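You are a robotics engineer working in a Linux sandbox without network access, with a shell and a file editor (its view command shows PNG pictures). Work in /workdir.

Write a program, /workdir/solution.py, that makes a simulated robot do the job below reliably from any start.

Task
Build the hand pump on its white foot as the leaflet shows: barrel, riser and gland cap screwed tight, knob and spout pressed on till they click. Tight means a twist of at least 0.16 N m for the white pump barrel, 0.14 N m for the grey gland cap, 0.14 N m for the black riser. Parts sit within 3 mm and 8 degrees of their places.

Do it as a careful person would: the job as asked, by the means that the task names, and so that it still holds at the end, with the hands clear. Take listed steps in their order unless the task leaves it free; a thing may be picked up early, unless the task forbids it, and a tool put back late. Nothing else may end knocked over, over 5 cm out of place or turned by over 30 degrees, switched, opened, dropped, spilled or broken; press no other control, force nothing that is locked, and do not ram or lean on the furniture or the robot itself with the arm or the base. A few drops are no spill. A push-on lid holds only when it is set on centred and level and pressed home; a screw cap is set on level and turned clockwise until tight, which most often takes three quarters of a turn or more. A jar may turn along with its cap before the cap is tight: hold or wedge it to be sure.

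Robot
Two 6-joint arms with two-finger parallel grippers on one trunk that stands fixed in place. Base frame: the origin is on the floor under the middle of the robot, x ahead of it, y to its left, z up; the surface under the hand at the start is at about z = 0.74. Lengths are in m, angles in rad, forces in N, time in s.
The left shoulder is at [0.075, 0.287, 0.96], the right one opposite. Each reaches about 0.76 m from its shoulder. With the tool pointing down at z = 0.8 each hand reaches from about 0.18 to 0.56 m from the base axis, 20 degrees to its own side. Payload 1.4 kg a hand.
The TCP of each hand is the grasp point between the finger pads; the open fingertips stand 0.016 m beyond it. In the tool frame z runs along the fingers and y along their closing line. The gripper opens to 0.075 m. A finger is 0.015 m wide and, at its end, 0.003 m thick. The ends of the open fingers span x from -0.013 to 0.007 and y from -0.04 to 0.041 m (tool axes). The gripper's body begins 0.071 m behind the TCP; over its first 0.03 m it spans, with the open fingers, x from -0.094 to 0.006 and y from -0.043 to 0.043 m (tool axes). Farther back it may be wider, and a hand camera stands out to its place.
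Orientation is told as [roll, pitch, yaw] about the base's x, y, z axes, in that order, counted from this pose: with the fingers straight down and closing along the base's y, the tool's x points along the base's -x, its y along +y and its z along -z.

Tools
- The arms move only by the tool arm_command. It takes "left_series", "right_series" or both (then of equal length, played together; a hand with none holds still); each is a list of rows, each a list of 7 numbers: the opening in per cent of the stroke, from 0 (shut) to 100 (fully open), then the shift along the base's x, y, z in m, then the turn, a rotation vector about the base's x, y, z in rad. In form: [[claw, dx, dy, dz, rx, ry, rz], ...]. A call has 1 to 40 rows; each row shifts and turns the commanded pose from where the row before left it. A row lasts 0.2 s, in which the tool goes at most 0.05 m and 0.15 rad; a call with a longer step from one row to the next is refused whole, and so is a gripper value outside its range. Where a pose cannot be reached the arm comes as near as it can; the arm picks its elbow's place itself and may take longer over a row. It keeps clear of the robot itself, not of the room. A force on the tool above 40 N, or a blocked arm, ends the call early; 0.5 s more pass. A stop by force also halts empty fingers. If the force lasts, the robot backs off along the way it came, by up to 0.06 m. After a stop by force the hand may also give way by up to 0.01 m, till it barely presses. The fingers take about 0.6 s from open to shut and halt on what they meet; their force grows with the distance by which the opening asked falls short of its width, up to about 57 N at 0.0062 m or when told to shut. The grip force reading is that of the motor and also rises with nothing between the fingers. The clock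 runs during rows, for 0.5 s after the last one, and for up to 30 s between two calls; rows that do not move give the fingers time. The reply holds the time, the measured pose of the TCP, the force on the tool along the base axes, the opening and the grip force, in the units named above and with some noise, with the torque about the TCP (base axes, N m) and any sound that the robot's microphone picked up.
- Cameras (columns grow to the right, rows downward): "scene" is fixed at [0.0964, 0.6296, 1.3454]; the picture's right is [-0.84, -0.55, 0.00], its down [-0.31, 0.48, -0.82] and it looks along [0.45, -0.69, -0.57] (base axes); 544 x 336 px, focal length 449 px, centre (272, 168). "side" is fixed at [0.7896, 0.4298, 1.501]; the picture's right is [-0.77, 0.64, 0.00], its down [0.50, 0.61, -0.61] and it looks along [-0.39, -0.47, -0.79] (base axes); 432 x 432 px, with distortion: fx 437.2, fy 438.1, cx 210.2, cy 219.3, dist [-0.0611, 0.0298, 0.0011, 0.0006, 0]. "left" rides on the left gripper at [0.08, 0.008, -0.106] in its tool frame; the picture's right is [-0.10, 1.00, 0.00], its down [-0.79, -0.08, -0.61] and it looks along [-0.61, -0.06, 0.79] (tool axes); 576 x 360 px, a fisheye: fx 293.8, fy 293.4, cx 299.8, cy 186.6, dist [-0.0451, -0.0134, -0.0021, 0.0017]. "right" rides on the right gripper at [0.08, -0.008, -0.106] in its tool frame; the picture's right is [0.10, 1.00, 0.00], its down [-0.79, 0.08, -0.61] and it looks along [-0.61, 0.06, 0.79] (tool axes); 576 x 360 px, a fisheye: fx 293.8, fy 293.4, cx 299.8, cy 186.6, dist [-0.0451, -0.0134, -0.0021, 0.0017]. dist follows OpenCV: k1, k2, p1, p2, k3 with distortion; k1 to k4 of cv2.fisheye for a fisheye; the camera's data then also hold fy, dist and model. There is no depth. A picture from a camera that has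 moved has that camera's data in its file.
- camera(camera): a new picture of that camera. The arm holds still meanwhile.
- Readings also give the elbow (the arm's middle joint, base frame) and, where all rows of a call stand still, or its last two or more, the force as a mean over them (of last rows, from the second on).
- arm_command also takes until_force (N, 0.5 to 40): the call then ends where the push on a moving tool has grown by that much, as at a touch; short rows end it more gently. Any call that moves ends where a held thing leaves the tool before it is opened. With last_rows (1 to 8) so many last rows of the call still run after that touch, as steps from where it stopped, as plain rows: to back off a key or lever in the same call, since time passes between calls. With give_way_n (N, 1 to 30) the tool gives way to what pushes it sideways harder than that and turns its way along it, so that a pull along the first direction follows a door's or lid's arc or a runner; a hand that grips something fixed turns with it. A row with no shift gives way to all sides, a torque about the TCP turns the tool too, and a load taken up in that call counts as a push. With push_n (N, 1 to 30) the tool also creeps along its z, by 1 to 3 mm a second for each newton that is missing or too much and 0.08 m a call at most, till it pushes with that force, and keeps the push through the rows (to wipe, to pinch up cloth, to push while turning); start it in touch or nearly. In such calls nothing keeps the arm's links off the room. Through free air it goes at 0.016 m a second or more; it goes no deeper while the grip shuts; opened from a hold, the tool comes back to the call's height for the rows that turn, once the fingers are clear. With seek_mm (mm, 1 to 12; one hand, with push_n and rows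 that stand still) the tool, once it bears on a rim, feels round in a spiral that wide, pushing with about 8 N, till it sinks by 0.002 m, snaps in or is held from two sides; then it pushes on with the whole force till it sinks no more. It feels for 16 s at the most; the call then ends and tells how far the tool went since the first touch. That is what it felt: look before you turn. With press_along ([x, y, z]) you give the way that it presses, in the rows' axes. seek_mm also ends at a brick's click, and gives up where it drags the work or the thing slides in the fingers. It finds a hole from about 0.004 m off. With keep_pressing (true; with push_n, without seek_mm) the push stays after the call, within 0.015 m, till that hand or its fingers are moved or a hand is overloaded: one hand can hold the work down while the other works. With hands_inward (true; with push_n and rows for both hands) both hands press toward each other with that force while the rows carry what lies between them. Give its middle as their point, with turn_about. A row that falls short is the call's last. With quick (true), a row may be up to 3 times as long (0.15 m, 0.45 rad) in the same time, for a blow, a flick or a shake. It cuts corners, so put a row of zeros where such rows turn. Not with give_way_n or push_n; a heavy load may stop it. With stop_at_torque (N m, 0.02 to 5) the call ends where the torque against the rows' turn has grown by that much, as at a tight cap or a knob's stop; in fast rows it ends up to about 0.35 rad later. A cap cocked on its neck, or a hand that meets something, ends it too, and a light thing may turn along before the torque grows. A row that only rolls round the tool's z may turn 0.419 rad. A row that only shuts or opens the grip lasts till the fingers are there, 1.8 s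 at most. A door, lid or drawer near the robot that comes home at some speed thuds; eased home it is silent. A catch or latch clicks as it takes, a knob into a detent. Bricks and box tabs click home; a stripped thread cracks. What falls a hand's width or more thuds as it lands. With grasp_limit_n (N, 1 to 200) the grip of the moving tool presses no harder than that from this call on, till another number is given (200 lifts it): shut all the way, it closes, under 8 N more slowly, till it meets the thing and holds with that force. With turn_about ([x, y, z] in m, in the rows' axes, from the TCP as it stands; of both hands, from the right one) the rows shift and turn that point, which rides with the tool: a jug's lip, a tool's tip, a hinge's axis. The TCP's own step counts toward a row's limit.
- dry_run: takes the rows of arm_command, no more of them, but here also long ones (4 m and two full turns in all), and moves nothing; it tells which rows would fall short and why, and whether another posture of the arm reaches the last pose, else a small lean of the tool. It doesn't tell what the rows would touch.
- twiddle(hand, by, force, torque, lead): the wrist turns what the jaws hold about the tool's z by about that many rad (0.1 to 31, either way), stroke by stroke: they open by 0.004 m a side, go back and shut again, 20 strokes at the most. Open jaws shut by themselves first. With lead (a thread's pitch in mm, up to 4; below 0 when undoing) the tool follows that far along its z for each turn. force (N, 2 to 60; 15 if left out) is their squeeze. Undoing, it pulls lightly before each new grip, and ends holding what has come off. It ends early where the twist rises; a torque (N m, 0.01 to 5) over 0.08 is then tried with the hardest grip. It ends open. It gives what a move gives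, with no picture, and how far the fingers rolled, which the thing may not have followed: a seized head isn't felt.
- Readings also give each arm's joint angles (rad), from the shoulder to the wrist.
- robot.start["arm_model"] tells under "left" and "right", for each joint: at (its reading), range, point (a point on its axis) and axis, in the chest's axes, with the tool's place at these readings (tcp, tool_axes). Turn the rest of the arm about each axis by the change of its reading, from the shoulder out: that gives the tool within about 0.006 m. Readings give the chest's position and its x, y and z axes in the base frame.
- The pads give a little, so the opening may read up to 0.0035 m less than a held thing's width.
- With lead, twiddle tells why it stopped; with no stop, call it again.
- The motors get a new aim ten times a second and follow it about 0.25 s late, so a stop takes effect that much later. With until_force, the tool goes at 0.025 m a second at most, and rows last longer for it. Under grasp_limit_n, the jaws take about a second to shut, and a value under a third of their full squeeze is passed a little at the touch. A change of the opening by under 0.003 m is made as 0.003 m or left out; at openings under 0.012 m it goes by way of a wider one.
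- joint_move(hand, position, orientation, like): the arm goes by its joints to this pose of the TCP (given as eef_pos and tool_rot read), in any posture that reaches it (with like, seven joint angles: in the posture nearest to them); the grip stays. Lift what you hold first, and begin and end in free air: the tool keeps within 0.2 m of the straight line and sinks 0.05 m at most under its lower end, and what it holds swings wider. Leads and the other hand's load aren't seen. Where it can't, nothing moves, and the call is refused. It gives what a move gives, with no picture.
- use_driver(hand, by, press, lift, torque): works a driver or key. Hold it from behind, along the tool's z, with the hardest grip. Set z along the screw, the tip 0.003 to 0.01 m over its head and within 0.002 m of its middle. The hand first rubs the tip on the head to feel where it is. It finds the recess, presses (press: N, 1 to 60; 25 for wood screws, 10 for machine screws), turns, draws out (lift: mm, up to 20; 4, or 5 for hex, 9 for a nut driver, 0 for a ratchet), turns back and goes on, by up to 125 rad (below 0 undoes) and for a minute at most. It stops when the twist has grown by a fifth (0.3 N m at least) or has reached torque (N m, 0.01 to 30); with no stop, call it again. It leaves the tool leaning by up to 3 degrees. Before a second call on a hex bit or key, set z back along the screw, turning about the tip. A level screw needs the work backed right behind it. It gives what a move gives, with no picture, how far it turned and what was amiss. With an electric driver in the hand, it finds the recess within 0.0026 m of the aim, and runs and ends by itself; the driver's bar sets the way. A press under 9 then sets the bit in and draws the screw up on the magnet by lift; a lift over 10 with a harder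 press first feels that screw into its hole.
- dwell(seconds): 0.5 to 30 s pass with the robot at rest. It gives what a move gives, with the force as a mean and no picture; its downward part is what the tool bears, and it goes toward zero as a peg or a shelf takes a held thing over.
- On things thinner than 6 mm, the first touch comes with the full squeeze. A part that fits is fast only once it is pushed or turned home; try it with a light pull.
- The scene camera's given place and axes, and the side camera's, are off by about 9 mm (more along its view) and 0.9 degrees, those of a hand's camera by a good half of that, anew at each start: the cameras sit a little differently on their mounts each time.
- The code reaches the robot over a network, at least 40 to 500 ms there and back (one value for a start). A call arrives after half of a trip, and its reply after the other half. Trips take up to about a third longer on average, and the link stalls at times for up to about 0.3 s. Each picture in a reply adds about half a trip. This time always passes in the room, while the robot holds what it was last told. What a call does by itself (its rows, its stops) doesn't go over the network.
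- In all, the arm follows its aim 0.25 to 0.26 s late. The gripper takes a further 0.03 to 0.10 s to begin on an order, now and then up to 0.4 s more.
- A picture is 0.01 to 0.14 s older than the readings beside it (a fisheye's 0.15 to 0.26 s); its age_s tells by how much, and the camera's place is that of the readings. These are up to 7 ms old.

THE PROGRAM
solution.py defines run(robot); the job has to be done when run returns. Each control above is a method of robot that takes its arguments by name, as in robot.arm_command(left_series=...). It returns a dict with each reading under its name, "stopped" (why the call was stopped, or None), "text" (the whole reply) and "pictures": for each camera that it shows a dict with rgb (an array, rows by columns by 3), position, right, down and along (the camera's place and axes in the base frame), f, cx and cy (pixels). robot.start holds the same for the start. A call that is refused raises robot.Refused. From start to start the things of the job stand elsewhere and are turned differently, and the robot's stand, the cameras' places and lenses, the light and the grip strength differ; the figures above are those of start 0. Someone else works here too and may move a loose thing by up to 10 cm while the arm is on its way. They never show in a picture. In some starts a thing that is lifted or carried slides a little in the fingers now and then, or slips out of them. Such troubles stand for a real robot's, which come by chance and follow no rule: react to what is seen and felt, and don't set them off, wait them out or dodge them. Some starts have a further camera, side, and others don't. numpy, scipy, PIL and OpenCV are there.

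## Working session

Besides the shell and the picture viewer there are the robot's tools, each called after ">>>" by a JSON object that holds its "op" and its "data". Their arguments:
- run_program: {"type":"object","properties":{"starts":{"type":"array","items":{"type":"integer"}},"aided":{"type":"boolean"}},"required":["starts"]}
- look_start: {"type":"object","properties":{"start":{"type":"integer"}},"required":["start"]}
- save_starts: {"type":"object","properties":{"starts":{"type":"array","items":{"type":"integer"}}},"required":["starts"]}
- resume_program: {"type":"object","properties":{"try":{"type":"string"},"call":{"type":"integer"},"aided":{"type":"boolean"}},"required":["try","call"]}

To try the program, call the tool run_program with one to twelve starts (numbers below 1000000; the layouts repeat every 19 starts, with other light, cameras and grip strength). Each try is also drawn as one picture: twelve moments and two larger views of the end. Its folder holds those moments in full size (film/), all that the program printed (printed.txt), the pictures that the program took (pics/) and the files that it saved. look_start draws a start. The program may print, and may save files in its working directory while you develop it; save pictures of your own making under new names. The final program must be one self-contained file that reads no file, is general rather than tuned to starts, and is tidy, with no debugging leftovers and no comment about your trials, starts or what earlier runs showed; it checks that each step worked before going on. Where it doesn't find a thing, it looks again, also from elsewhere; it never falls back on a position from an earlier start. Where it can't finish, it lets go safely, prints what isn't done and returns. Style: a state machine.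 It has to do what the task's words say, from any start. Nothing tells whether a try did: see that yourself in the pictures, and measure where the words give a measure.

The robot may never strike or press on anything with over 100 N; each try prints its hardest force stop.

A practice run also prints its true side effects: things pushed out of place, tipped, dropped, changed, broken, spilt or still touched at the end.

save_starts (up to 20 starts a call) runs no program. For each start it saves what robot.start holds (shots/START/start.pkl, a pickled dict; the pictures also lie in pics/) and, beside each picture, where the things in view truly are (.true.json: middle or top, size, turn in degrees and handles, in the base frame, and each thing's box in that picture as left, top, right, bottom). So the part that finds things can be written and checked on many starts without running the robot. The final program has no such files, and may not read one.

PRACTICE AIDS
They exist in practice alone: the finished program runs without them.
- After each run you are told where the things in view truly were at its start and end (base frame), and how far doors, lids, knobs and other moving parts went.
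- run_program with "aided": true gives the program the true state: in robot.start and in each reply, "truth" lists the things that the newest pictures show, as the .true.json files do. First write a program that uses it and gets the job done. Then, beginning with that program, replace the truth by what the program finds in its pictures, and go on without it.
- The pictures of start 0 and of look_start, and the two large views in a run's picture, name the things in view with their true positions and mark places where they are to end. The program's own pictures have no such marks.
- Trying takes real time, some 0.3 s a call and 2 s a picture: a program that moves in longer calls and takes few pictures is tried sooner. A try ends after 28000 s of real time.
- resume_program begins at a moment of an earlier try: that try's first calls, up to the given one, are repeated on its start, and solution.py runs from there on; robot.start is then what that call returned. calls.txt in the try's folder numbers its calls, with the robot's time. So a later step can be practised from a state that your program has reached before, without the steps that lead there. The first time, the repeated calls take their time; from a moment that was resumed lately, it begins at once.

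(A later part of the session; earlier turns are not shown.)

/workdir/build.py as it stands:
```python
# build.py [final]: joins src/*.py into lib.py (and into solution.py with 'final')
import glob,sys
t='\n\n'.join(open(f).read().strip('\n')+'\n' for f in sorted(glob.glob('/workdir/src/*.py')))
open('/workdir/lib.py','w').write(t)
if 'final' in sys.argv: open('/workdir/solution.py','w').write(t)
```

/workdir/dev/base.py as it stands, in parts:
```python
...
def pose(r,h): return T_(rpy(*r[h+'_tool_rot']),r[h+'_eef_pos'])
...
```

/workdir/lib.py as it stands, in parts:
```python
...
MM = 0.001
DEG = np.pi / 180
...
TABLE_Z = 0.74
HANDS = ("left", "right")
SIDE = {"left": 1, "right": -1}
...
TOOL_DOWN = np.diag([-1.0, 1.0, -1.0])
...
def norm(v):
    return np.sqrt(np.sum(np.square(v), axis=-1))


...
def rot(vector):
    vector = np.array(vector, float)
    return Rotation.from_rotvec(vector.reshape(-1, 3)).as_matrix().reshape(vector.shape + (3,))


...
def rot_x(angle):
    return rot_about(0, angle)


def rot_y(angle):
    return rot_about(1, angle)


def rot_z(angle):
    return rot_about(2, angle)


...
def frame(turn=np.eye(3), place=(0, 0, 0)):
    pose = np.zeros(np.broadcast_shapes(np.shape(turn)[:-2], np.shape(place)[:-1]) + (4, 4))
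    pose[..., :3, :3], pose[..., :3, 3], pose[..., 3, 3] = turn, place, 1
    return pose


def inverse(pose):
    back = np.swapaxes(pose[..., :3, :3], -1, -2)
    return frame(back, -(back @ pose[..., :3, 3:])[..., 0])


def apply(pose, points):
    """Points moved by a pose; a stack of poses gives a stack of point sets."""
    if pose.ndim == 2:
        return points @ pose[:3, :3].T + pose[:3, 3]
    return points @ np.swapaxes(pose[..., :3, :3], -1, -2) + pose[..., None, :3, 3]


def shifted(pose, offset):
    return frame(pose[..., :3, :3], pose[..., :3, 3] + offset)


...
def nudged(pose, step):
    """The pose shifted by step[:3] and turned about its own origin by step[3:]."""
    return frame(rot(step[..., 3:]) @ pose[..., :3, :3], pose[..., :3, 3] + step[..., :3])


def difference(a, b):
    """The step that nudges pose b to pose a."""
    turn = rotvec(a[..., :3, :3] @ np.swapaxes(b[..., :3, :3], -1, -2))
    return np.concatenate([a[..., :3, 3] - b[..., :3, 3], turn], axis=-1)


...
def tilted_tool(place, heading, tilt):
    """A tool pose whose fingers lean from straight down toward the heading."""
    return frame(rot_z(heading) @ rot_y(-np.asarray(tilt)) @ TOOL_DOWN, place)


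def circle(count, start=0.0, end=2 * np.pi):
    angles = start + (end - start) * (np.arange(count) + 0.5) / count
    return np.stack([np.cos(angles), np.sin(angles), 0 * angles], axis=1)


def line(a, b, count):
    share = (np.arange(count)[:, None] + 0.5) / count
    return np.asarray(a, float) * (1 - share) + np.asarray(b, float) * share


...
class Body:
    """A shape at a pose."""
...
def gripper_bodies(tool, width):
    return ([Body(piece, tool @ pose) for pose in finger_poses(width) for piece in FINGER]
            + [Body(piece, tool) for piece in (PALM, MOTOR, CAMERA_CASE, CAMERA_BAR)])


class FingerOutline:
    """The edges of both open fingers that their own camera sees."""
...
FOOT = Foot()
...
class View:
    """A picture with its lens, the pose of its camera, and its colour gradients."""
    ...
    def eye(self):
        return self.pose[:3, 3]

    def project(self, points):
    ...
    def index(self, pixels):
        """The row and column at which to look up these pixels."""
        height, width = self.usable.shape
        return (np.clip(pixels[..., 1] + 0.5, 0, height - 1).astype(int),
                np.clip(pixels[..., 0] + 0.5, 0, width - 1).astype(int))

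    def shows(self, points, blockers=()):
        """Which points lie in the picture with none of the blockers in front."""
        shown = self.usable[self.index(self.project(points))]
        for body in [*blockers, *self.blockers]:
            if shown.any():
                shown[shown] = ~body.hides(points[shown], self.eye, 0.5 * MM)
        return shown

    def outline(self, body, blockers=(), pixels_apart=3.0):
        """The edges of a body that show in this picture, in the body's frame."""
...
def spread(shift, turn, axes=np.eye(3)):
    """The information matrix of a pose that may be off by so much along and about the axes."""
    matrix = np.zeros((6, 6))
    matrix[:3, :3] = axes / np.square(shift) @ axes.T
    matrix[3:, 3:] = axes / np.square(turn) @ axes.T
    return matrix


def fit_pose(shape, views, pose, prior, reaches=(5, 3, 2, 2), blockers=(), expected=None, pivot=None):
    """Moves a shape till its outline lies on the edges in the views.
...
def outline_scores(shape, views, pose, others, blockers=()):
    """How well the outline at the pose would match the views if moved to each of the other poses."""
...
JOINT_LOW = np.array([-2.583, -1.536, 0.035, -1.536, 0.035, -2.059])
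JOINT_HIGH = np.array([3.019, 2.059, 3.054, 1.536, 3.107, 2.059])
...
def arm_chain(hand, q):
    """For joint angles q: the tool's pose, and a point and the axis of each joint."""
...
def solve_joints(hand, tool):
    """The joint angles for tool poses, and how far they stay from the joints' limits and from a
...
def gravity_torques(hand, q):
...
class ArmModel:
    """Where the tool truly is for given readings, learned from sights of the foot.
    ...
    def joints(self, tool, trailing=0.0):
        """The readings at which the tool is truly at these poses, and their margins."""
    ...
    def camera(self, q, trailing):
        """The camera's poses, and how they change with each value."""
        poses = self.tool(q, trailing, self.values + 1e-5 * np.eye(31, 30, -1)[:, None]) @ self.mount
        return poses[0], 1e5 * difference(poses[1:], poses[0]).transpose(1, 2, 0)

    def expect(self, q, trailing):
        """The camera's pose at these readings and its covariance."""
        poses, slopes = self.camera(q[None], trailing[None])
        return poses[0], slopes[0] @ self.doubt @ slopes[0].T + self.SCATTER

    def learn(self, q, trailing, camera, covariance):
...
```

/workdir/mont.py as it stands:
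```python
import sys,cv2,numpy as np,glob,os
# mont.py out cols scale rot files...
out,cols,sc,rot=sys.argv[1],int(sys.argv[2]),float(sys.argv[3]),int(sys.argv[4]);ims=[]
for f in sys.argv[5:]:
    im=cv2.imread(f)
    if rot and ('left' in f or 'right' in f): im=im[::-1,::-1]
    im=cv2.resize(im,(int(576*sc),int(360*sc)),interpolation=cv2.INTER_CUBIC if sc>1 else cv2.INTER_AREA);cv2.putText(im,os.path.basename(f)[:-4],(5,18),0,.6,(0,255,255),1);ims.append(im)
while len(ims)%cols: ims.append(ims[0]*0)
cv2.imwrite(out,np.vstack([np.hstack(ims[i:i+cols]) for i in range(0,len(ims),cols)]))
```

```bash
cd /workdir; cat >> src/45_motion.py <<'E'


class Arm:
    """One arm with its gripper and camera. Friction makes each joint trail its aim, so careful
    moves aim ahead by that lag, which is learned on the way."""
    STROKE = 0.075
    LAG = np.array([0.011, 0.010, 0.012, 0.018, 0.015, 0.017])
    LAG_PER_LOAD = np.array([0, 0.0024, 0.0012, 0.010, 0.010, 0])
    RUN_UP = np.array([0.018, 0.04, 0.04, 0.04, 0.03, 0.03])

    def __init__(self, robot, hand):
        self.robot, self.hand, self.model = robot, hand, ArmModel(hand)
        self.extra_lag = {1: np.zeros(6), -1: np.zeros(6)}
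        self.ways = np.ones(6)
        self.opening = self.STROKE
        self.read(robot.start)
        self.aim = self.q

    def read(self, reply):
        self.reply = reply
        roll, pitch, yaw = reply[f"{self.hand}_tool_rot"]
        self.reading = frame(rot_z(yaw) @ rot_y(pitch) @ rot_x(roll) @ TOOL_DOWN, reply[f"{self.hand}_eef_pos"])
        self.q = solve_joints(self.hand, self.reading)[0]
        self.width = reply[f"{self.hand}_gripper_width"]

    @property
    def trailing(self):
        return np.tanh((self.q - self.aim) / 0.003)

    @property
    def tool(self):
        return self.model.tool(self.q, self.trailing)

    def bodies(self):
        return gripper_bodies(self.tool, self.width)

    def send(self, aims=(), opening=None, hold=2, **options):
        """Plays one row to each of the aims, or more where they lie far apart, then rows that
        stand still. Returns whether all of them ran."""
        if opening is not None:
            self.opening = min(opening, self.STROKE)
        path = [self.aim]
        for aim in aims:
            step = difference(arm_chain(self.hand, aim)[0], arm_chain(self.hand, path[-1])[0])
            count = int(max(norm(step[:3]) / 0.035, norm(step[3:]) / 0.11, abs(aim - path[-1]).max() / 0.14)) + 1
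            path += list(np.linspace(path[-1], aim, count + 1)[1:])
        path = np.array(path + path[-1:] * hold)
        poses = arm_chain(self.hand, path)[0]
        rows = [[100 * self.opening / self.STROKE, *step] for step in difference(poses[1:], poses[:-1]).tolist()]
        for first in range(0, len(rows), 40):
            self.read(self.robot.arm_command(**{f"{self.hand}_series": rows[first:first + 40]}, **options))
            if self.reply["stopped"] or "out of reach" in self.reply["text"]:
                self.aim = self.q
                return False
        self.aim = path[-1]
        return True

    def lead(self, q, ways):
        """How far the aim has to be ahead for the joints to move in these ways at q."""
        lag = self.LAG + self.LAG_PER_LOAD * abs(gravity_torques(self.hand, q))
        return ways * (lag + np.where(ways > 0, self.extra_lag[1], self.extra_lag[-1]))

    def aims_along(self, path):
        """The aims that take the joints along a path. A joint turns round only for a move that counts."""
        aims, furthest = [], self.q
        for q in path:
            self.ways = np.where((q - furthest) * self.ways < -0.002, -self.ways, self.ways)
            furthest = np.where((q - furthest) * self.ways > 0, q, furthest)
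            aims.append(np.clip(q + self.lead(q, self.ways), JOINT_LOW + 0.004, JOINT_HIGH - 0.004))
        return aims

    def learn_lag(self, goal, moved, gain):
        short = np.clip((goal - self.q) * self.ways, -0.012, 0.012)
        for way, extra in self.extra_lag.items():
            extra += gain * short * (moved & (self.ways == way))
            np.clip(extra, -0.015, 0.03, out=extra)

    def run(self, path, **options):
        """A quick move through these joint angles, eased at its end."""
        last = path[-1] - (path[-2] if len(path) > 1 else self.q)
        ease = min(1.0, 0.1 / (abs(last).max() + 1e-9))
        return self.send(self.aims_along([*path[:-1], *(path[-1] - last * ease * share
                                                         for share in (0.8, 0.35, 0.1, 0))]), **options)

    def glide(self, tools, **options):
        """A slow move with a row to each of the true tool poses."""
        return self.send(self.aims_along(self.model.joints(np.array(tools), -self.ways)[0]), **options)

    def straight(self, tool, start=None, step=4 * MM, **options):
        start = self.tool if start is None else start
        way = difference(tool, start)
        count = int(max(norm(way[:3]), 0.1 * norm(way[3:])) / step) + 1
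        return self.glide(nudged(start, way * np.linspace(0, 1, count + 1)[1:, None]), **options)

    def settle(self, tool, onward, tolerance=0.6 * MM, tries=4, point=(0, 0, 0)):
        """Brings a point of the tool exactly to its place by a run-up in which each joint moves the
        way that it will go on, as the tool goes onward. Returns the miss across that direction."""
        change = self.model.joints(shifted(tool, 0.025 * onward))[0] - self.model.joints(tool)[0]
        ways = np.where(change < 0, -1.0, 1.0)
        goal = self.model.joints(tool, -ways)[0]
        run_up = ways * np.maximum(abs(change), self.RUN_UP * [1, 0.5, 0.5, 0.5, 1, 1])
        for _ in range(tries):
            shares = (0.5, 1, 1, 0.85, 0.7, 0.55, 0.4, 0.27, 0.16, 0.07, 0)
            if not self.send(self.aims_along([goal - run_up * share for share in shares])):
                return np.inf
            self.learn_lag(goal, np.ones(6, bool), 0.7)
            miss = apply(self.tool, np.array(point)) - apply(tool, np.array(point))
            across = norm(miss - onward * (miss @ onward))
            if across < tolerance and abs(miss @ onward) < 3 * tolerance + MM:
                break
        return across

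    def picture(self):
        return View(self.robot.camera(camera=self.hand)["pictures"][self.hand])

    def find_mount(self):
        """Learns how the camera sits, from the outline of the open fingers in a few pictures."""
        views = [self.picture() for _ in range(2)]
        given = inverse(self.reading) @ views[0].pose
        for view in views:
            view.pose = given
        fits = [fit_pose(FingerOutline(self.width), views, frame(place=given[:3, 2] * depth), spread(5 * MM, 0.3 * DEG),
                         (20, 14, 8, 5, 3, 2, 2), expected=frame(), pivot=given[:3, 3]) for depth in (-8 * MM, 0, 8 * MM)]
        best = max(fits, key=lambda fit: fit.support)
        self.model.mount = inverse(best.pose) @ given
        return best.support

    def view(self):
        """A picture placed by the arm's model, with the gripper masked out."""
        view = self.picture()
        view.pose = self.model.mount
        mask = np.zeros(view.usable.shape, np.uint8)
        for body in gripper_bodies(frame(), self.width)[:4]:
            corners = apply(body.pose, body.shape.corners)
            dense = np.vstack([line(a, b, 3) for a in corners for b in corners])
            cv2.fillConvexPoly(mask, cv2.convexHull(np.rint(view.project(dense)).astype(np.int32)), 1)
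        mask[275:, 90:510] = 1
        view.usable &= cv2.dilate(mask, np.ones((5, 5), np.uint8)) == 0
        view.pose = self.tool @ self.model.mount
        return view
E
python build.py; cat > solution.py <<'E'
import sys;sys.path.insert(0,'/workdir')
from lib import *
import pickle
np.set_printoptions(precision=4,suppress=True,linewidth=160)
def run(robot):
    A={h:Arm(robot,h) for h in HANDS};log=[]
    def go(a,p,hd,t):
        s=SIDE[a.hand];q,m=a.model.joints(tilted_tool([p[0],p[1]*s,p[2]],hd*s*DEG,t*DEG));assert m>0,(p,m)
        a.run([q])
    for h in HANDS: go(A[h],(.3,.36,.97),0,0)
    for h in HANDS:
        a=A[h]
        go(a,(.38,.30,.93),10,0);print(h,a.find_mount())
        for p,hd,t in[((.38,.30,.93),10,0),((.36,.08,.95),-15,-5),((.42,.16,.93),-45,10)]:
            go(a,p,hd,t);v=a.view();log.append(dict(hand=h,rgb=v.rgb,q=a.q,tr=a.trailing,mount=a.model.mount,usable=v.usable,pose=v.pose,focal=v.focal,centre=v.centre,lens=v.lens))
        go(a,(.3,.36,.97),0,0)
    pickle.dump(log,open('log.pkl','wb'))
E
```

```text
(no output)
```

>>> {"op": "run_program", "data": {"starts": [0,2,4,10]}}

```text
start 0: the program ran to its end; ended at 35 s after 22 calls; force stops 0; side effects: none; picture: runs/006_start0/film.png
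truly, at the start (base frame, m): green strainer middle [0.4, 0.004, 0.751], turned -174.0 degrees; red inlet valve middle [0.641, -0.006, 0.751], turned 86.0 degrees; yellow outlet valve middle [0.353, -0.081, 0.751], turned 117.0 degrees; pump plunger middle [0.505, 0.302, 0.782], turned 104.0 degrees; white pump barrel middle [0.611, 0.179, 0.764], turned 178.0 degrees; black riser middle [0.603, 0.107, 0.757], turned 15.0 degrees; grey gland cap middle [0.37, 0.091, 0.749], turned 141.0 degrees; blue pump knob middle [0.383, 0.243, 0.753], turned 179.0 degrees; swivel spout middle [0.399, -0.29, 0.748], turned 17.0 degrees; black dust cap middle [0.405, -0.365, 0.75], turned -90.0 degrees; round charger middle [0.485, -0.37, 0.757], turned -90.0 degrees; red blade fuse middle [0.385, -0.447, 0.754], turned -90.0 degrees; battery voltmeter middle [0.56, -0.37, 0.754], turned -90.0 degrees; blue blade fuse middle [0.385, -0.495, 0.754], turned -90.0 degrees
truly, at the end (base frame, m): green strainer middle [0.4, 0.004, 0.751], turned -174.0 degrees; red inlet valve middle [0.641, -0.006, 0.751], turned 86.0 degrees; yellow outlet valve middle [0.353, -0.081, 0.751], turned 117.0 degrees; pump plunger middle [0.505, 0.302, 0.782], turned 104.0 degrees; white pump barrel middle [0.611, 0.179, 0.764], turned 178.0 degrees; black riser middle [0.603, 0.107, 0.757], turned 15.0 degrees; grey gland cap middle [0.37, 0.091, 0.749], turned 141.0 degrees; blue pump knob middle [0.383, 0.243, 0.753], turned 179.0 degrees; swivel spout middle [0.399, -0.29, 0.748], turned 17.0 degrees; black dust cap middle [0.405, -0.365, 0.75], turned -90.0 degrees; red blade fuse middle [0.385, -0.447, 0.754], turned -90.0 degrees; blue blade fuse middle [0.385, -0.495, 0.754], turned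 -90.0 degrees; round charger middle [0.485, -0.37, 0.757], turned -90.0 degrees; orange blade fuse middle [0.385, -0.543, 0.754], turned -90.0 degrees; battery voltmeter middle [0.56, -0.37, 0.754], turned -90.0 degrees; switch panel fascia middle [0.52, -0.58, 0.782], turned -90.0 degrees
left 0.8441624257910434
right 0.8429284173966523

start 2: the program ran to its end; ended at 36 s after 22 calls; force stops 0; side effects: none; picture: runs/006_start2/film.png
truly, at the start (base frame, m): green strainer middle [0.589, 0.021, 0.751], turned 178.0 degrees; red inlet valve middle [0.538, -0.233, 0.751], turned 53.0 degrees; yellow outlet valve middle [0.297, -0.117, 0.751], turned 31.0 degrees; pump plunger middle [0.687, -0.165, 0.782], turned 155.0 degrees; white pump barrel middle [0.384, -0.055, 0.764], turned -128.0 degrees; black riser middle [0.394, -0.253, 0.757], turned -149.0 degrees; grey gland cap middle [0.527, 0.049, 0.749], turned -46.0 degrees; blue pump knob middle [0.659, 0.086, 0.753], turned 115.0 degrees; swivel spout middle [0.427, -0.345, 0.748], turned 101.0 degrees; black dust cap middle [0.134, -0.368, 0.75], turned -135.0 degrees; round charger middle [0.187, -0.428, 0.757], turned -135.0 degrees; battery voltmeter middle [0.24, -0.481, 0.754], turned -135.0 degrees; leaflet middle [0.626, -0.448, 0.873], turned -129.0 degrees
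truly, at the end (base frame, m): green strainer middle [0.589, 0.021, 0.751], turned 178.0 degrees; red inlet valve middle [0.538, -0.233, 0.751], turned 53.0 degrees; yellow outlet valve middle [0.297, -0.117, 0.751], turned 31.0 degrees; pump plunger middle [0.687, -0.165, 0.782], turned 155.0 degrees; white pump barrel middle [0.384, -0.055, 0.764], turned -128.0 degrees; black riser middle [0.394, -0.253, 0.757], turned -149.0 degrees; grey gland cap middle [0.527, 0.049, 0.749], turned -46.0 degrees; blue pump knob middle [0.659, 0.086, 0.753], turned 115.0 degrees; swivel spout middle [0.427, -0.345, 0.748], turned 101.0 degrees; round charger middle [0.187, -0.428, 0.757], turned -135.0 degrees; battery voltmeter middle [0.24, -0.481, 0.754], turned -135.0 degrees; black dust cap middle [0.134, -0.368, 0.75], turned -135.0 degrees; blue blade fuse middle [0.028, -0.445, 0.754], turned -135.0 degrees; leaflet middle [0.626, -0.448, 0.873], turned -129.0 degrees; switch panel fascia middle [0.064, -0.601, 0.782], turned -135.0 degrees; leaflet middle [0.268, -0.763, 0.873], turned -135.0 degrees
left 0.860323105980989
right 0.8077654223851781

start 4: the program ran to its end; ended at 40 s after 22 calls; force stops 0; side effects: none; picture: runs/006_start4/film.png
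truly, at the start (base frame, m): green strainer middle [0.442, -0.293, 0.751], turned -146.0 degrees; red inlet valve middle [0.443, 0.001, 0.751], turned -95.0 degrees; yellow outlet valve middle [0.498, 0.075, 0.751], turned -94.0 degrees; pump plunger middle [0.565, 0.147, 0.782], turned 143.0 degrees; white pump barrel middle [0.745, 0.23, 0.764], turned 174.0 degrees; black riser middle [0.433, -0.195, 0.757], turned 48.0 degrees; grey gland cap middle [0.452, -0.058, 0.749], turned 177.0 degrees; blue pump knob middle [0.498, 0.158, 0.753], turned 85.0 degrees; swivel spout middle [0.508, -0.305, 0.748], turned -54.0 degrees; red blade fuse middle [0.485, -0.497, 0.754], turned -90.0 degrees; blue blade fuse middle [0.485, -0.545, 0.754], turned -90.0 degrees; orange blade fuse middle [0.485, -0.593, 0.754], turned -90.0 degrees; black dust cap middle [0.505, -0.415, 0.75], turned -90.0 degrees; round charger middle [0.585, -0.42, 0.757], turned -90.0 degrees; switch panel fascia middle [0.62, -0.63, 0.782], turned -90.0 degrees
truly, at the end (base frame, m): green strainer middle [0.442, -0.293, 0.751], turned -146.0 degrees; red inlet valve middle [0.443, 0.001, 0.751], turned -95.0 degrees; yellow outlet valve middle [0.498, 0.075, 0.751], turned -94.0 degrees; pump plunger middle [0.565, 0.147, 0.782], turned 143.0 degrees; white pump barrel middle [0.745, 0.23, 0.764], turned 174.0 degrees; black riser middle [0.433, -0.195, 0.757], turned 48.0 degrees; grey gland cap middle [0.452, -0.058, 0.749], turned 177.0 degrees; blue pump knob middle [0.498, 0.158, 0.753], turned 85.0 degrees; swivel spout middle [0.508, -0.305, 0.748], turned -54.0 degrees; black dust cap middle [0.505, -0.415, 0.75], turned -90.0 degrees; red blade fuse middle [0.485, -0.497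, 0.754], turned -90.0 degrees; blue blade fuse middle [0.485, -0.545, 0.754], turned -90.0 degrees; round charger middle [0.585, -0.42, 0.757], turned -90.0 degrees; orange blade fuse middle [0.485, -0.593, 0.754], turned -90.0 degrees; battery voltmeter middle [0.66, -0.42, 0.754], turned -90.0 degrees
left 0.852576381543141
right 0.8015221030972812

start 10: the program ran to its end; ended at 42 s after 22 calls; force stops 0; side effects: none; picture: runs/006_start10/film.png
truly, at the start (base frame, m): green strainer middle [0.478, 0.181, 0.751], turned -125.0 degrees; red inlet valve middle [0.361, -0.202, 0.751], turned 127.0 degrees; yellow outlet valve middle [0.566, -0.277, 0.751], turned -45.0 degrees; pump plunger middle [0.631, -0.072, 0.782], turned 137.0 degrees; white pump barrel middle [0.652, 0.088, 0.764], turned -28.0 degrees; black riser middle [0.535, 0.004, 0.757], turned 93.0 degrees; grey gland cap middle [0.373, -0.046, 0.749], turned -130.0 degrees; blue pump knob middle [0.406, 0.045, 0.753], turned 102.0 degrees; swivel spout middle [0.578, -0.108, 0.748], turned -99.0 degrees; black dust cap middle [0.405, -0.515, 0.75], turned -90.0 degrees; round charger middle [0.485, -0.52, 0.757], turned -90.0 degrees; battery voltmeter middle [0.56, -0.52, 0.754], turned -90.0 degrees; red blade fuse middle [0.385, -0.597, 0.754], turned -90.0 degrees
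truly, at the end (base frame, m): green strainer middle [0.478, 0.181, 0.751], turned -125.0 degrees; red inlet valve middle [0.361, -0.202, 0.751], turned 127.0 degrees; yellow outlet valve middle [0.566, -0.277, 0.751], turned -45.0 degrees; pump plunger middle [0.631, -0.072, 0.782], turned 137.0 degrees; white pump barrel middle [0.652, 0.088, 0.764], turned -28.0 degrees; black riser middle [0.535, 0.004, 0.757], turned 93.0 degrees; grey gland cap middle [0.373, -0.046, 0.749], turned -130.0 degrees; blue pump knob middle [0.406, 0.045, 0.753], turned 102.0 degrees; swivel spout middle [0.578, -0.108, 0.748], turned -99.0 degrees; black dust cap middle [0.405, -0.515, 0.75], turned -90.0 degrees; round charger middle [0.485, -0.52, 0.757], turned -90.0 degrees; red blade fuse middle [0.385, -0.597, 0.754], turned -90.0 degrees; blue blade fuse middle [0.385, -0.645, 0.754], turned -90.0 degrees; battery voltmeter middle [0.56, -0.52, 0.754], turned -90.0 degrees; orange blade fuse middle [0.385, -0.693, 0.754], turned -90.0 degrees
left 0.8535592744366262
right 0.8396977253756082
```

```bash
cd /workdir
python mont.py v/a.png 3 1 1 $(ls runs/006_start0/pics/*.png | grep -v /000 | sed -n '3p;4p;5p;8p;9p;10p') $(ls runs/006_start2/pics/*.png | grep -v /000| sed -n '3p;4p;5p;8p;9p;10p')
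```

```text
(no output)
```

View /workdir/v/a.png

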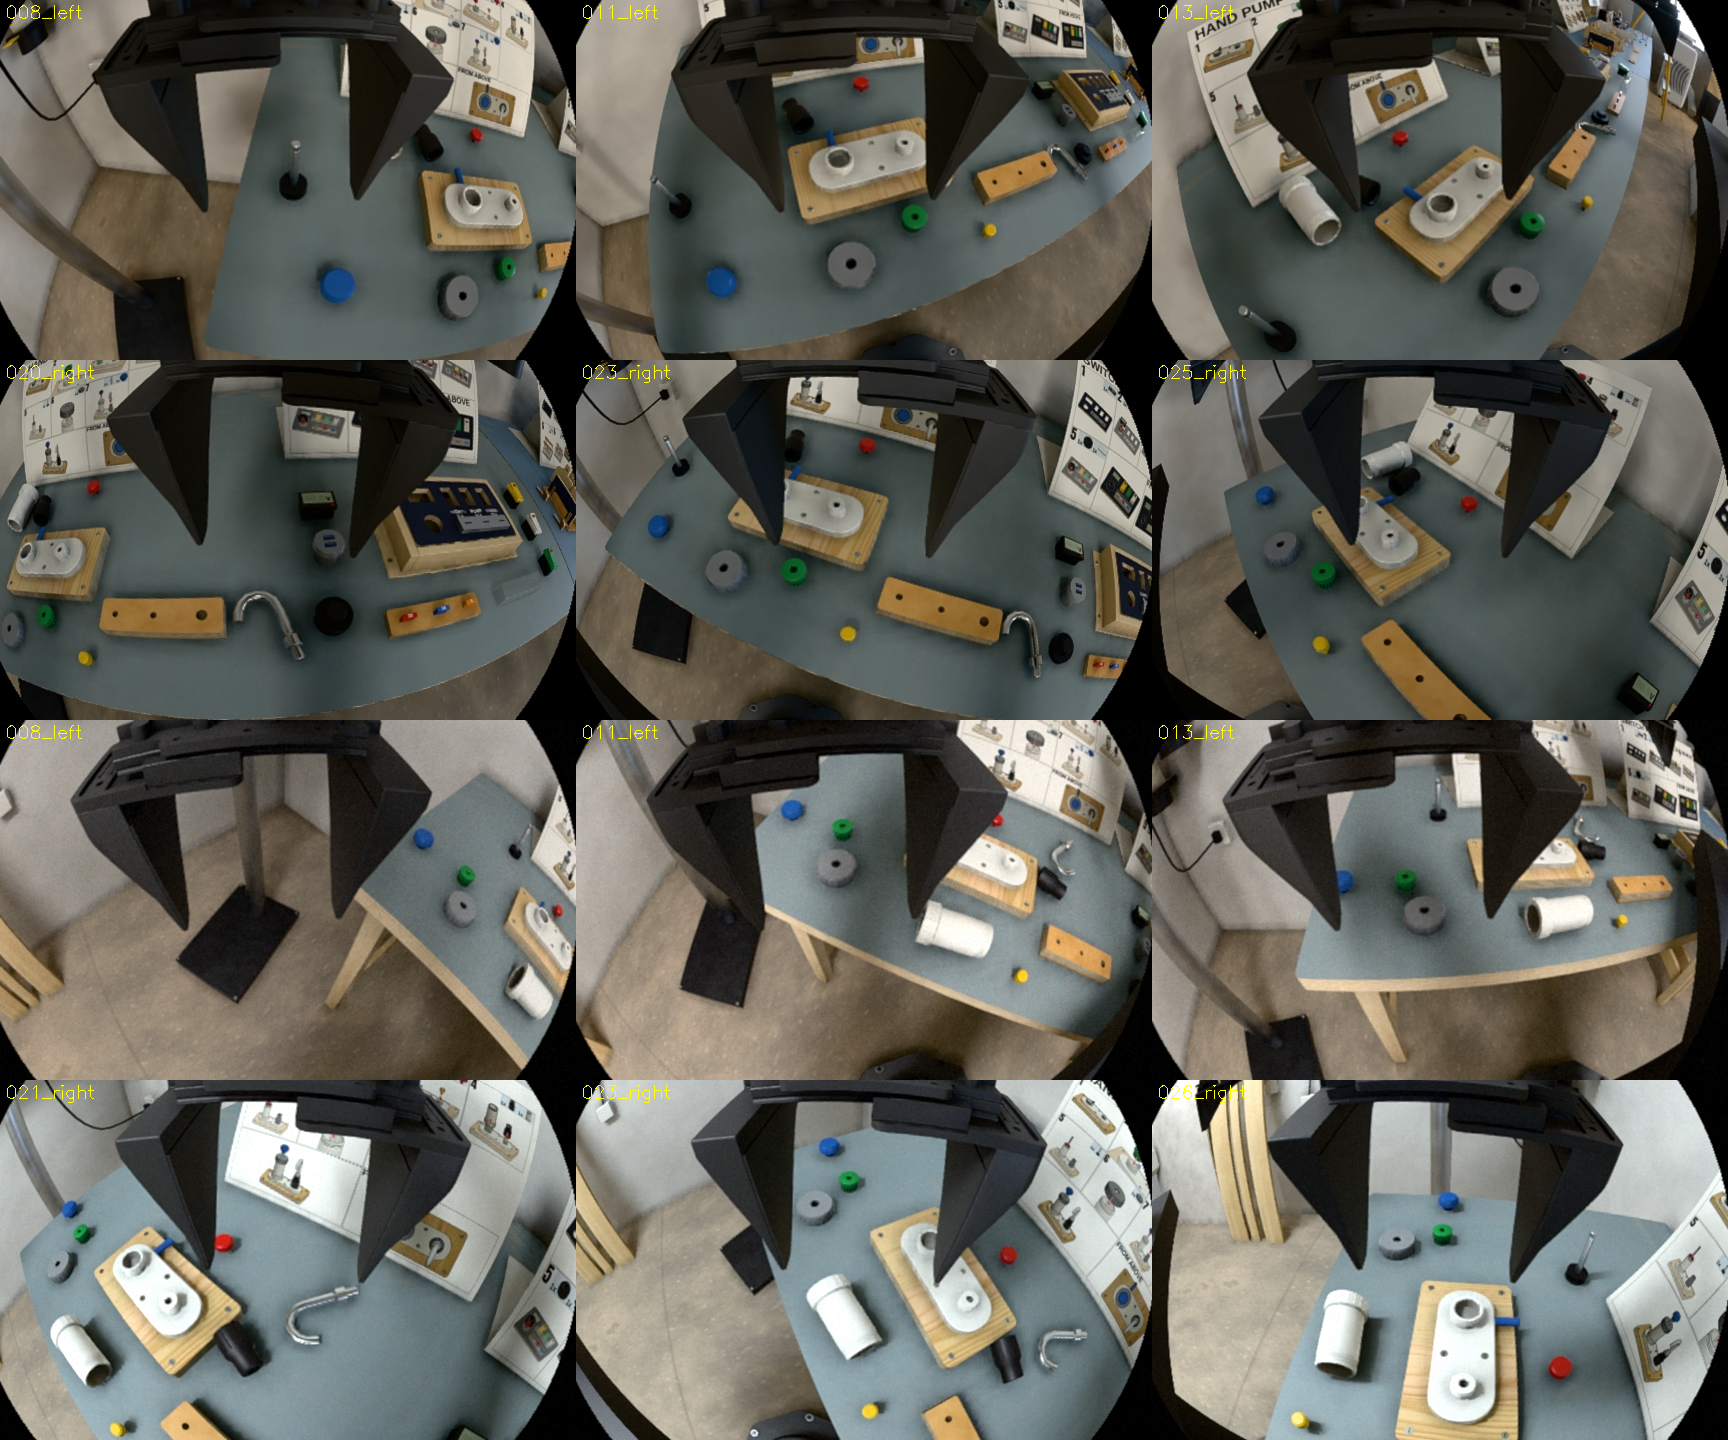

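```bash
cd /workdir; cat > src/50_foot.py <<'E'
# ---------------------------------------------------------------------------- finding the foot

def ramp(value, low, high):
    return np.clip((value - low) / (high - low), 0, 1)


def log_colours(view):
    return np.log(cv2.GaussianBlur(view.rgb.astype(np.float32), (0, 0), 0.7) + 4)


def guess_foot(view):
    """Rough poses of the foot: where the picture, laid out flat, has a white oval on a wooden board."""
    cell = 4 * MM
    x, y = np.meshgrid(np.arange(0.1, 0.95, cell), np.arange(-0.6, 0.6, cell), indexing="ij")
    pixels = view.project(np.stack([x, y, 0 * x + TABLE_Z + 22 * MM], axis=-1))
    seen = (view.usable[view.index(pixels)] & (norm(np.stack([x, y], -1) - view.eye[:2]) < 0.5)).astype(np.float32)
    red, green, blue = np.moveaxis(log_colours(view)[view.index(pixels)], -1, 0)
    light = green - np.percentile(green[seen > 0], 30)
    wood = ramp(red - blue, 0.2, 0.38) * ramp(light, -0.3, 0)
    white = ramp(light, 0.15, 0.4) * (1 - wood)
    u, v = np.mgrid[-34:35, -34:35] * cell
    found = []
    for yaw in np.arange(-90, 90, 10) * DEG:
        across, along = u * np.cos(yaw) + v * np.sin(yaw), v * np.cos(yaw) - u * np.sin(yaw)
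        oval = np.hypot(across, along - np.clip(along, -48 * MM, 48 * MM))
        rim = np.maximum(abs(across) - 55 * MM, abs(along) - 100 * MM)
        score = np.ones_like(seen)
        for area, feature in ((oval < 27 * MM, white), ((oval > 36 * MM) & (rim < -2 * MM), wood),
                              ((rim > 8 * MM) & (rim < 24 * MM), 1 - np.maximum(wood, white))):
            kernel = (area / area.sum()).astype(np.float32)
            score *= (cv2.filter2D((feature * seen).astype(np.float32), -1, kernel)
                      / np.maximum(cv2.filter2D(seen, -1, kernel), 0.8))
        best = np.unravel_index(score.argmax(), score.shape)
        found.append((score[best], yaw, x[best], y[best]))
    score, yaw, x, y = max(found)
    return [frame(rot_z(yaw + flip), (x, y, TABLE_Z)) for flip in (0, np.pi)] if score > 0.25 else []


def hose_blueness(view, foot):
    pixels = view.project(apply(foot, line((34 * MM, 40 * MM, 28 * MM), (52 * MM, 40 * MM, 28 * MM), 6)))
    window = pixels[:, None] + np.mgrid[-3:4, -3:4].reshape(2, -1).T
    red, _, blue = np.moveaxis(log_colours(view)[view.index(window)], -1, 0)
    return ramp((blue - red).max(axis=1), 0.3, 0.8).mean()


def search_foot(view):
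    """The foot's pose by this picture alone, or None where it doesn't show well."""
    fits = [fit_pose(FOOT, [view], pose, spread(0.03, 5 * DEG), (10, 8, 6, 4, 3, 2, 2)) for pose in guess_foot(view)]
    if fits:
        merits = [fit.support + 0.1 * hose_blueness(view, fit.pose) for fit in fits]
        best = fits[int(np.argmax(merits))]
        if best.support > 0.6 and best.count > 100 and abs(merits[0] - merits[1]) > 0.03:
            return best.pose
    return None


def sight_foot(arm, view, foot, blockers):
    """Teaches the arm's model from the foot in a picture, and places the picture by it.
    Returns whether the foot was seen well enough."""
    camera, covariance = arm.model.expect(arm.q, arm.trailing)
    if view.shows(apply(foot, circle(12) * [0.04, 0.08, 0] + FOOT.middle)).sum() < 3 or norm(foot[:3, 3] - view.eye) > 0.55:
        return False
    sight = foot[:3, 3] - view.eye
    to_foot = np.hstack([np.eye(3), np.cross(sight, np.eye(3))])
    doubt = np.sqrt(np.trace(to_foot @ covariance @ to_foot.T)) / norm(sight) * view.focal[0]
    start = foot
    if not arm.model.sights:
        start = search_foot(view)
        if start is None:
            return False
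    elif doubt > 3:
        turns = np.arange(-1, 1.01, 1 / min(doubt, 16)) * min(2.2 * doubt, 40) / view.focal[0]
        rolls = (0, -0.025, 0.025) if doubt > 8 else (0,)
        turns = rot(np.array([(a, b, c) for a in turns for b in turns for c in rolls]) @ view.pose[:3, :3].T)
        others = frame(turns, view.eye - turns @ view.eye) @ foot
        start = others[outline_scores(FOOT, [view], foot, others, blockers).argmax()]
    reaches = (7, 5, 3, 2, 2) if doubt > 3 else (4, 3, 2, 2)
    fit = fit_pose(FOOT, [view], start, np.linalg.inv(9 * covariance), reaches, blockers, foot, view.eye)
    if fit.support < 0.55 or fit.count < 50:
        return False
    seen = foot @ inverse(fit.pose) @ view.pose
    noise = 4 * np.linalg.inv(fit.information + spread(0.05, 10 * DEG))
    arm.model.learn(arm.q, arm.trailing, seen, noise)
    camera, covariance = arm.model.expect(arm.q, arm.trailing)
    view.pose = nudged(camera, covariance @ np.linalg.solve(covariance + noise, difference(seen, camera)))
    return True
E
python build.py; cat > dev/util.py <<'E'
import sys;sys.path.insert(0,'/workdir')
from lib import *
import pickle,time,glob,os
np.set_printoptions(precision=4,suppress=True,linewidth=170)
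def pack(v,a=None,**k):
    d=dict(rgb=v.rgb,usable=v.usable,pose=v.pose,focal=v.focal,centre=v.centre,lens=v.lens,**k)
    if a: d.update(hand=a.hand,q=a.q,tr=a.trailing,mount=a.model.mount,width=a.width,tool=a.tool)
    return d
def unpack(d):
    v=View(dict(rgb=d['rgb'],f=d['focal'][0],fy=d['focal'][1],cx=d['centre'][0],cy=d['centre'][1],model='fisheye',dist=d['lens'],right=[1,0,0],down=[0,1,0],along=[0,0,1],position=[0,0,0]))
    v.pose=d['pose'];v.usable=d['usable'];v.d=d;return v
def draw(v,bodies,s=2,at=None,R=70,blockers=(),pts=()):
    im=cv2.resize((255*(v.rgb[...,::-1]/255.)**.75).astype(np.uint8),None,fx=s,fy=s,interpolation=cv2.INTER_CUBIC)
    L=[apply(b.pose,v.outline(b,blockers)[0]) for b in bodies]+list(pts)
    for P,c in zip(L,[(0,0,255),(0,255,255),(255,0,255),(0,255,0),(255,255,0)]*9):
        for u in (v.project(P)+.5)*s-.5: cv2.circle(im,(int(u[0]*16),int(u[1]*16)),13,c,-1,cv2.LINE_AA,4)
    if at is not None:
        u=np.rint(v.project(np.array(at))*s).astype(int);r=int(R*s);u=np.clip(u,0,[im.shape[1],im.shape[0]]);im=cv2.copyMakeBorder(im,r,r,r,r,0)[u[1]:u[1]+2*r,u[0]:u[0]+2*r]
    return im[::-1,::-1].copy()
def sheet(ims,cols,f='/workdir/v/a.png'):
    H=max(i.shape[0] for i in ims);W=max(i.shape[1] for i in ims)
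    ims=[cv2.copyMakeBorder(i,0,H-i.shape[0],0,W-i.shape[1],0) for i in ims]
    while len(ims)%cols: ims.append(ims[0]*0)
    cv2.imwrite(f,np.vstack([np.hstack(ims[i:i+cols]) for i in range(0,len(ims),cols)]))
class FakeArm:
    def __init__(s,h): s.hand=h;s.model=ArmModel(h)
    def load(s,d):
        s.q=d['q'];s.trailing=d['tr'];s.model.mount=d['mount'];v=unpack(d);v.pose=s.model.tool(s.q,s.trailing)@s.model.mount;return v
E
cat > dev/f1.py <<'E'
from util import *
o=[]
for st in(0,2,4,10):
    L=pickle.load(open(f'/workdir/runs/006_start{st}/log.pkl','rb'));A={h:FakeArm(h) for h in HANDS};foot=None
    for d in L:
        a=A[d['hand']];v=a.load(d);t=time.time();p=search_foot(v);t1=time.time()-t
        if foot is None and p is not None: foot=frame(rot_z(np.arctan2(p[1,0],p[0,0])),[p[0,3],p[1,3],TABLE_Z])
        t=time.time();ok=foot is not None and sight_foot(a,v,foot,[])
        print(st,d['hand'],None if p is None else (p[:3,3],round(np.arctan2(p[1,0],p[0,0])/DEG)),round(t1,2),ok,round(time.time()-t,2))
        if st in(2,4): o.append(draw(v,[Body(FOOT,foot)] if ok else [],1))
sheet(o,3)
E
cd dev; python f1.py
```

```text
0 left (array([0.4725, 0.0263, 0.7358]), -3) 0.32 True 0.33
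0 left (array([0.4799, 0.0142, 0.7335]), -3) 0.31 True 0.14
0 left (array([0.4776, 0.0273, 0.7413]), -3) 0.31 True 0.12
0 right (array([0.4828, 0.0276, 0.7345]), 0) 0.3 True 0.32
0 right (array([0.4629, 0.0327, 0.7339]), -3) 0.3 True 0.12
0 right (array([0.4765, 0.0253, 0.7421]), -4) 0.3 True 0.12
2 left None 0.25 False 0.0
2 left (array([ 0.4552, -0.1632,  0.7357]), -47) 0.3 True 0.33
2 left None 0.26 True 0.12
2 right (array([ 0.4732, -0.1613,  0.7301]), -46) 0.32 True 0.34
2 right (array([ 0.4433, -0.1546,  0.7307]), -47) 0.31 True 0.13
2 right (array([ 0.4575, -0.1641,  0.7409]), -47) 0.32 True 0.13
4 left (array([ 0.5706, -0.0234,  0.7263]), -1) 0.31 True 0.34
4 left (array([ 0.5716, -0.0296,  0.7351]), -2) 0.31 True 0.13
4 left (array([ 0.573 , -0.0198,  0.7429]), -1) 0.32 True 0.12
4 right (array([ 0.5798, -0.0225,  0.7256]), 0) 0.32 True 0.36
4 right (array([ 0.5685, -0.0226,  0.7329]), -1) 0.33 True 0.14
4 right (array([ 0.5746, -0.0272,  0.7412]), -2) 0.33 True 0.13
10 left (array([ 0.479 , -0.1136,  0.7171]), 0) 0.32 True 0.34
10 left None 0.27 True 0.13
10 left None 0.27 True 0.12
10 right (array([ 0.4874, -0.121 ,  0.7354]), 1) 0.33 True 0.36
10 right (array([ 0.4747, -0.1057,  0.7344]), 0) 0.33 True 0.14
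10 right (array([ 0.4823, -0.1142,  0.7418]), 0) 0.35 True 0.13
```

```bash
cd /workdir; cat > dev/f2.py <<'E'
from util import *
o=[]
for st in(0,2,4,10):
    L=pickle.load(open(f'/workdir/runs/006_start{st}/log.pkl','rb'));A={h:FakeArm(h) for h in HANDS};foot=None;V=[]
    for d in L:
        a=A[d['hand']];v=a.load(d)
        if foot is None:
            p=search_foot(v)
            if p is not None: foot=frame(rot_z(np.arctan2(p[1,0],p[0,0])),[p[0,3],p[1,3],TABLE_Z])
        if foot is not None and sight_foot(a,v,foot,[]): V.append(v)
    for v in V:
        P=apply(foot,np.vstack([circle(100)*[.075+k,.12+k,0] for k in np.arange(0,.09,.01)]));P=P[v.shows(P)]
        c=log_colours(v);ch=c[...,[0,2]]-c[...,1:2];ix=v.index(v.project(P));s=ch[ix];ref=np.median(s,0)
        for _ in range(3): k=norm(s-ref)<.07;ref=s[k].mean(0)
        l=np.median(c[ix][k,1]);print(st,v.d['hand'],ref,s[k].std(0),k.mean().round(2),np.exp(l).round())
        if v is V[0] or v is V[-2]:
            d=ch-ref;im=np.stack([128+300*d[...,1],128+100*(c[...,1]-l),128+300*d[...,0]],-1).clip(0,255).astype(np.uint8)
            m=((norm(d)<.085)&(abs(c[...,1]-l+.15)<.75)&v.usable);b=v.rgb[...,::-1].copy();b[m]=b[m]*.4+[0,0,150]
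            o+=[b[::-1,::-1]]
sheet(o,3)
E
cd dev; python f2.py
```

```text
0 left [-0.1034 -0.0339] [0.0194 0.0174] 0.73 98.0
0 left [-0.1153 -0.0364] [0.0231 0.0151] 0.72 90.0
0 left [-0.1082 -0.0377] [0.0186 0.017 ] 0.73 89.0
0 right [-0.128  -0.0293] [0.0217 0.016 ] 0.66 81.0
0 right [-0.1382 -0.0305] [0.0241 0.0155] 0.77 82.0
0 right [-0.1329 -0.0275] [0.0211 0.0145] 0.7 79.0
2 left [-0.0851 -0.0113] [0.019 0.023] 0.7 123.0
2 left [-0.0815 -0.0006] [0.0173 0.0123] 0.64 130.0
2 right [-0.1409  0.0356] [0.013  0.0102] 0.73 158.0
2 right [-0.1443  0.0335] [0.0137 0.0118] 0.79 144.0
2 right [-0.1438  0.0344] [0.0119 0.0117] 0.78 156.0
4 left [-0.1124  0.0093] [0.0178 0.0156] 0.67 85.0
4 left [-0.1271 -0.0004] [0.0191 0.0208] 0.73 78.0
4 left [-0.1169  0.0077] [0.0201 0.0148] 0.73 88.0
4 right [-0.0912 -0.0231] [0.0173 0.0156] 0.66 82.0
4 right [-0.0922 -0.0293] [0.0172 0.016 ] 0.69 80.0
4 right [-0.092  -0.0253] [0.015  0.0144] 0.75 85.0
10 left [-0.1383  0.0335] [0.0211 0.0116] 0.66 110.0
10 left [-0.1388  0.0341] [0.0189 0.0111] 0.73 130.0
10 left [-0.1363  0.0362] [0.0219 0.0096] 0.7 110.0
10 right [-0.1726  0.0717] [0.0192 0.0129] 0.74 109.0
10 right [-0.1791  0.0711] [0.0227 0.0113] 0.7 109.0
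10 right [-0.1831  0.0715] [0.0228 0.012 ] 0.74 98.0
```

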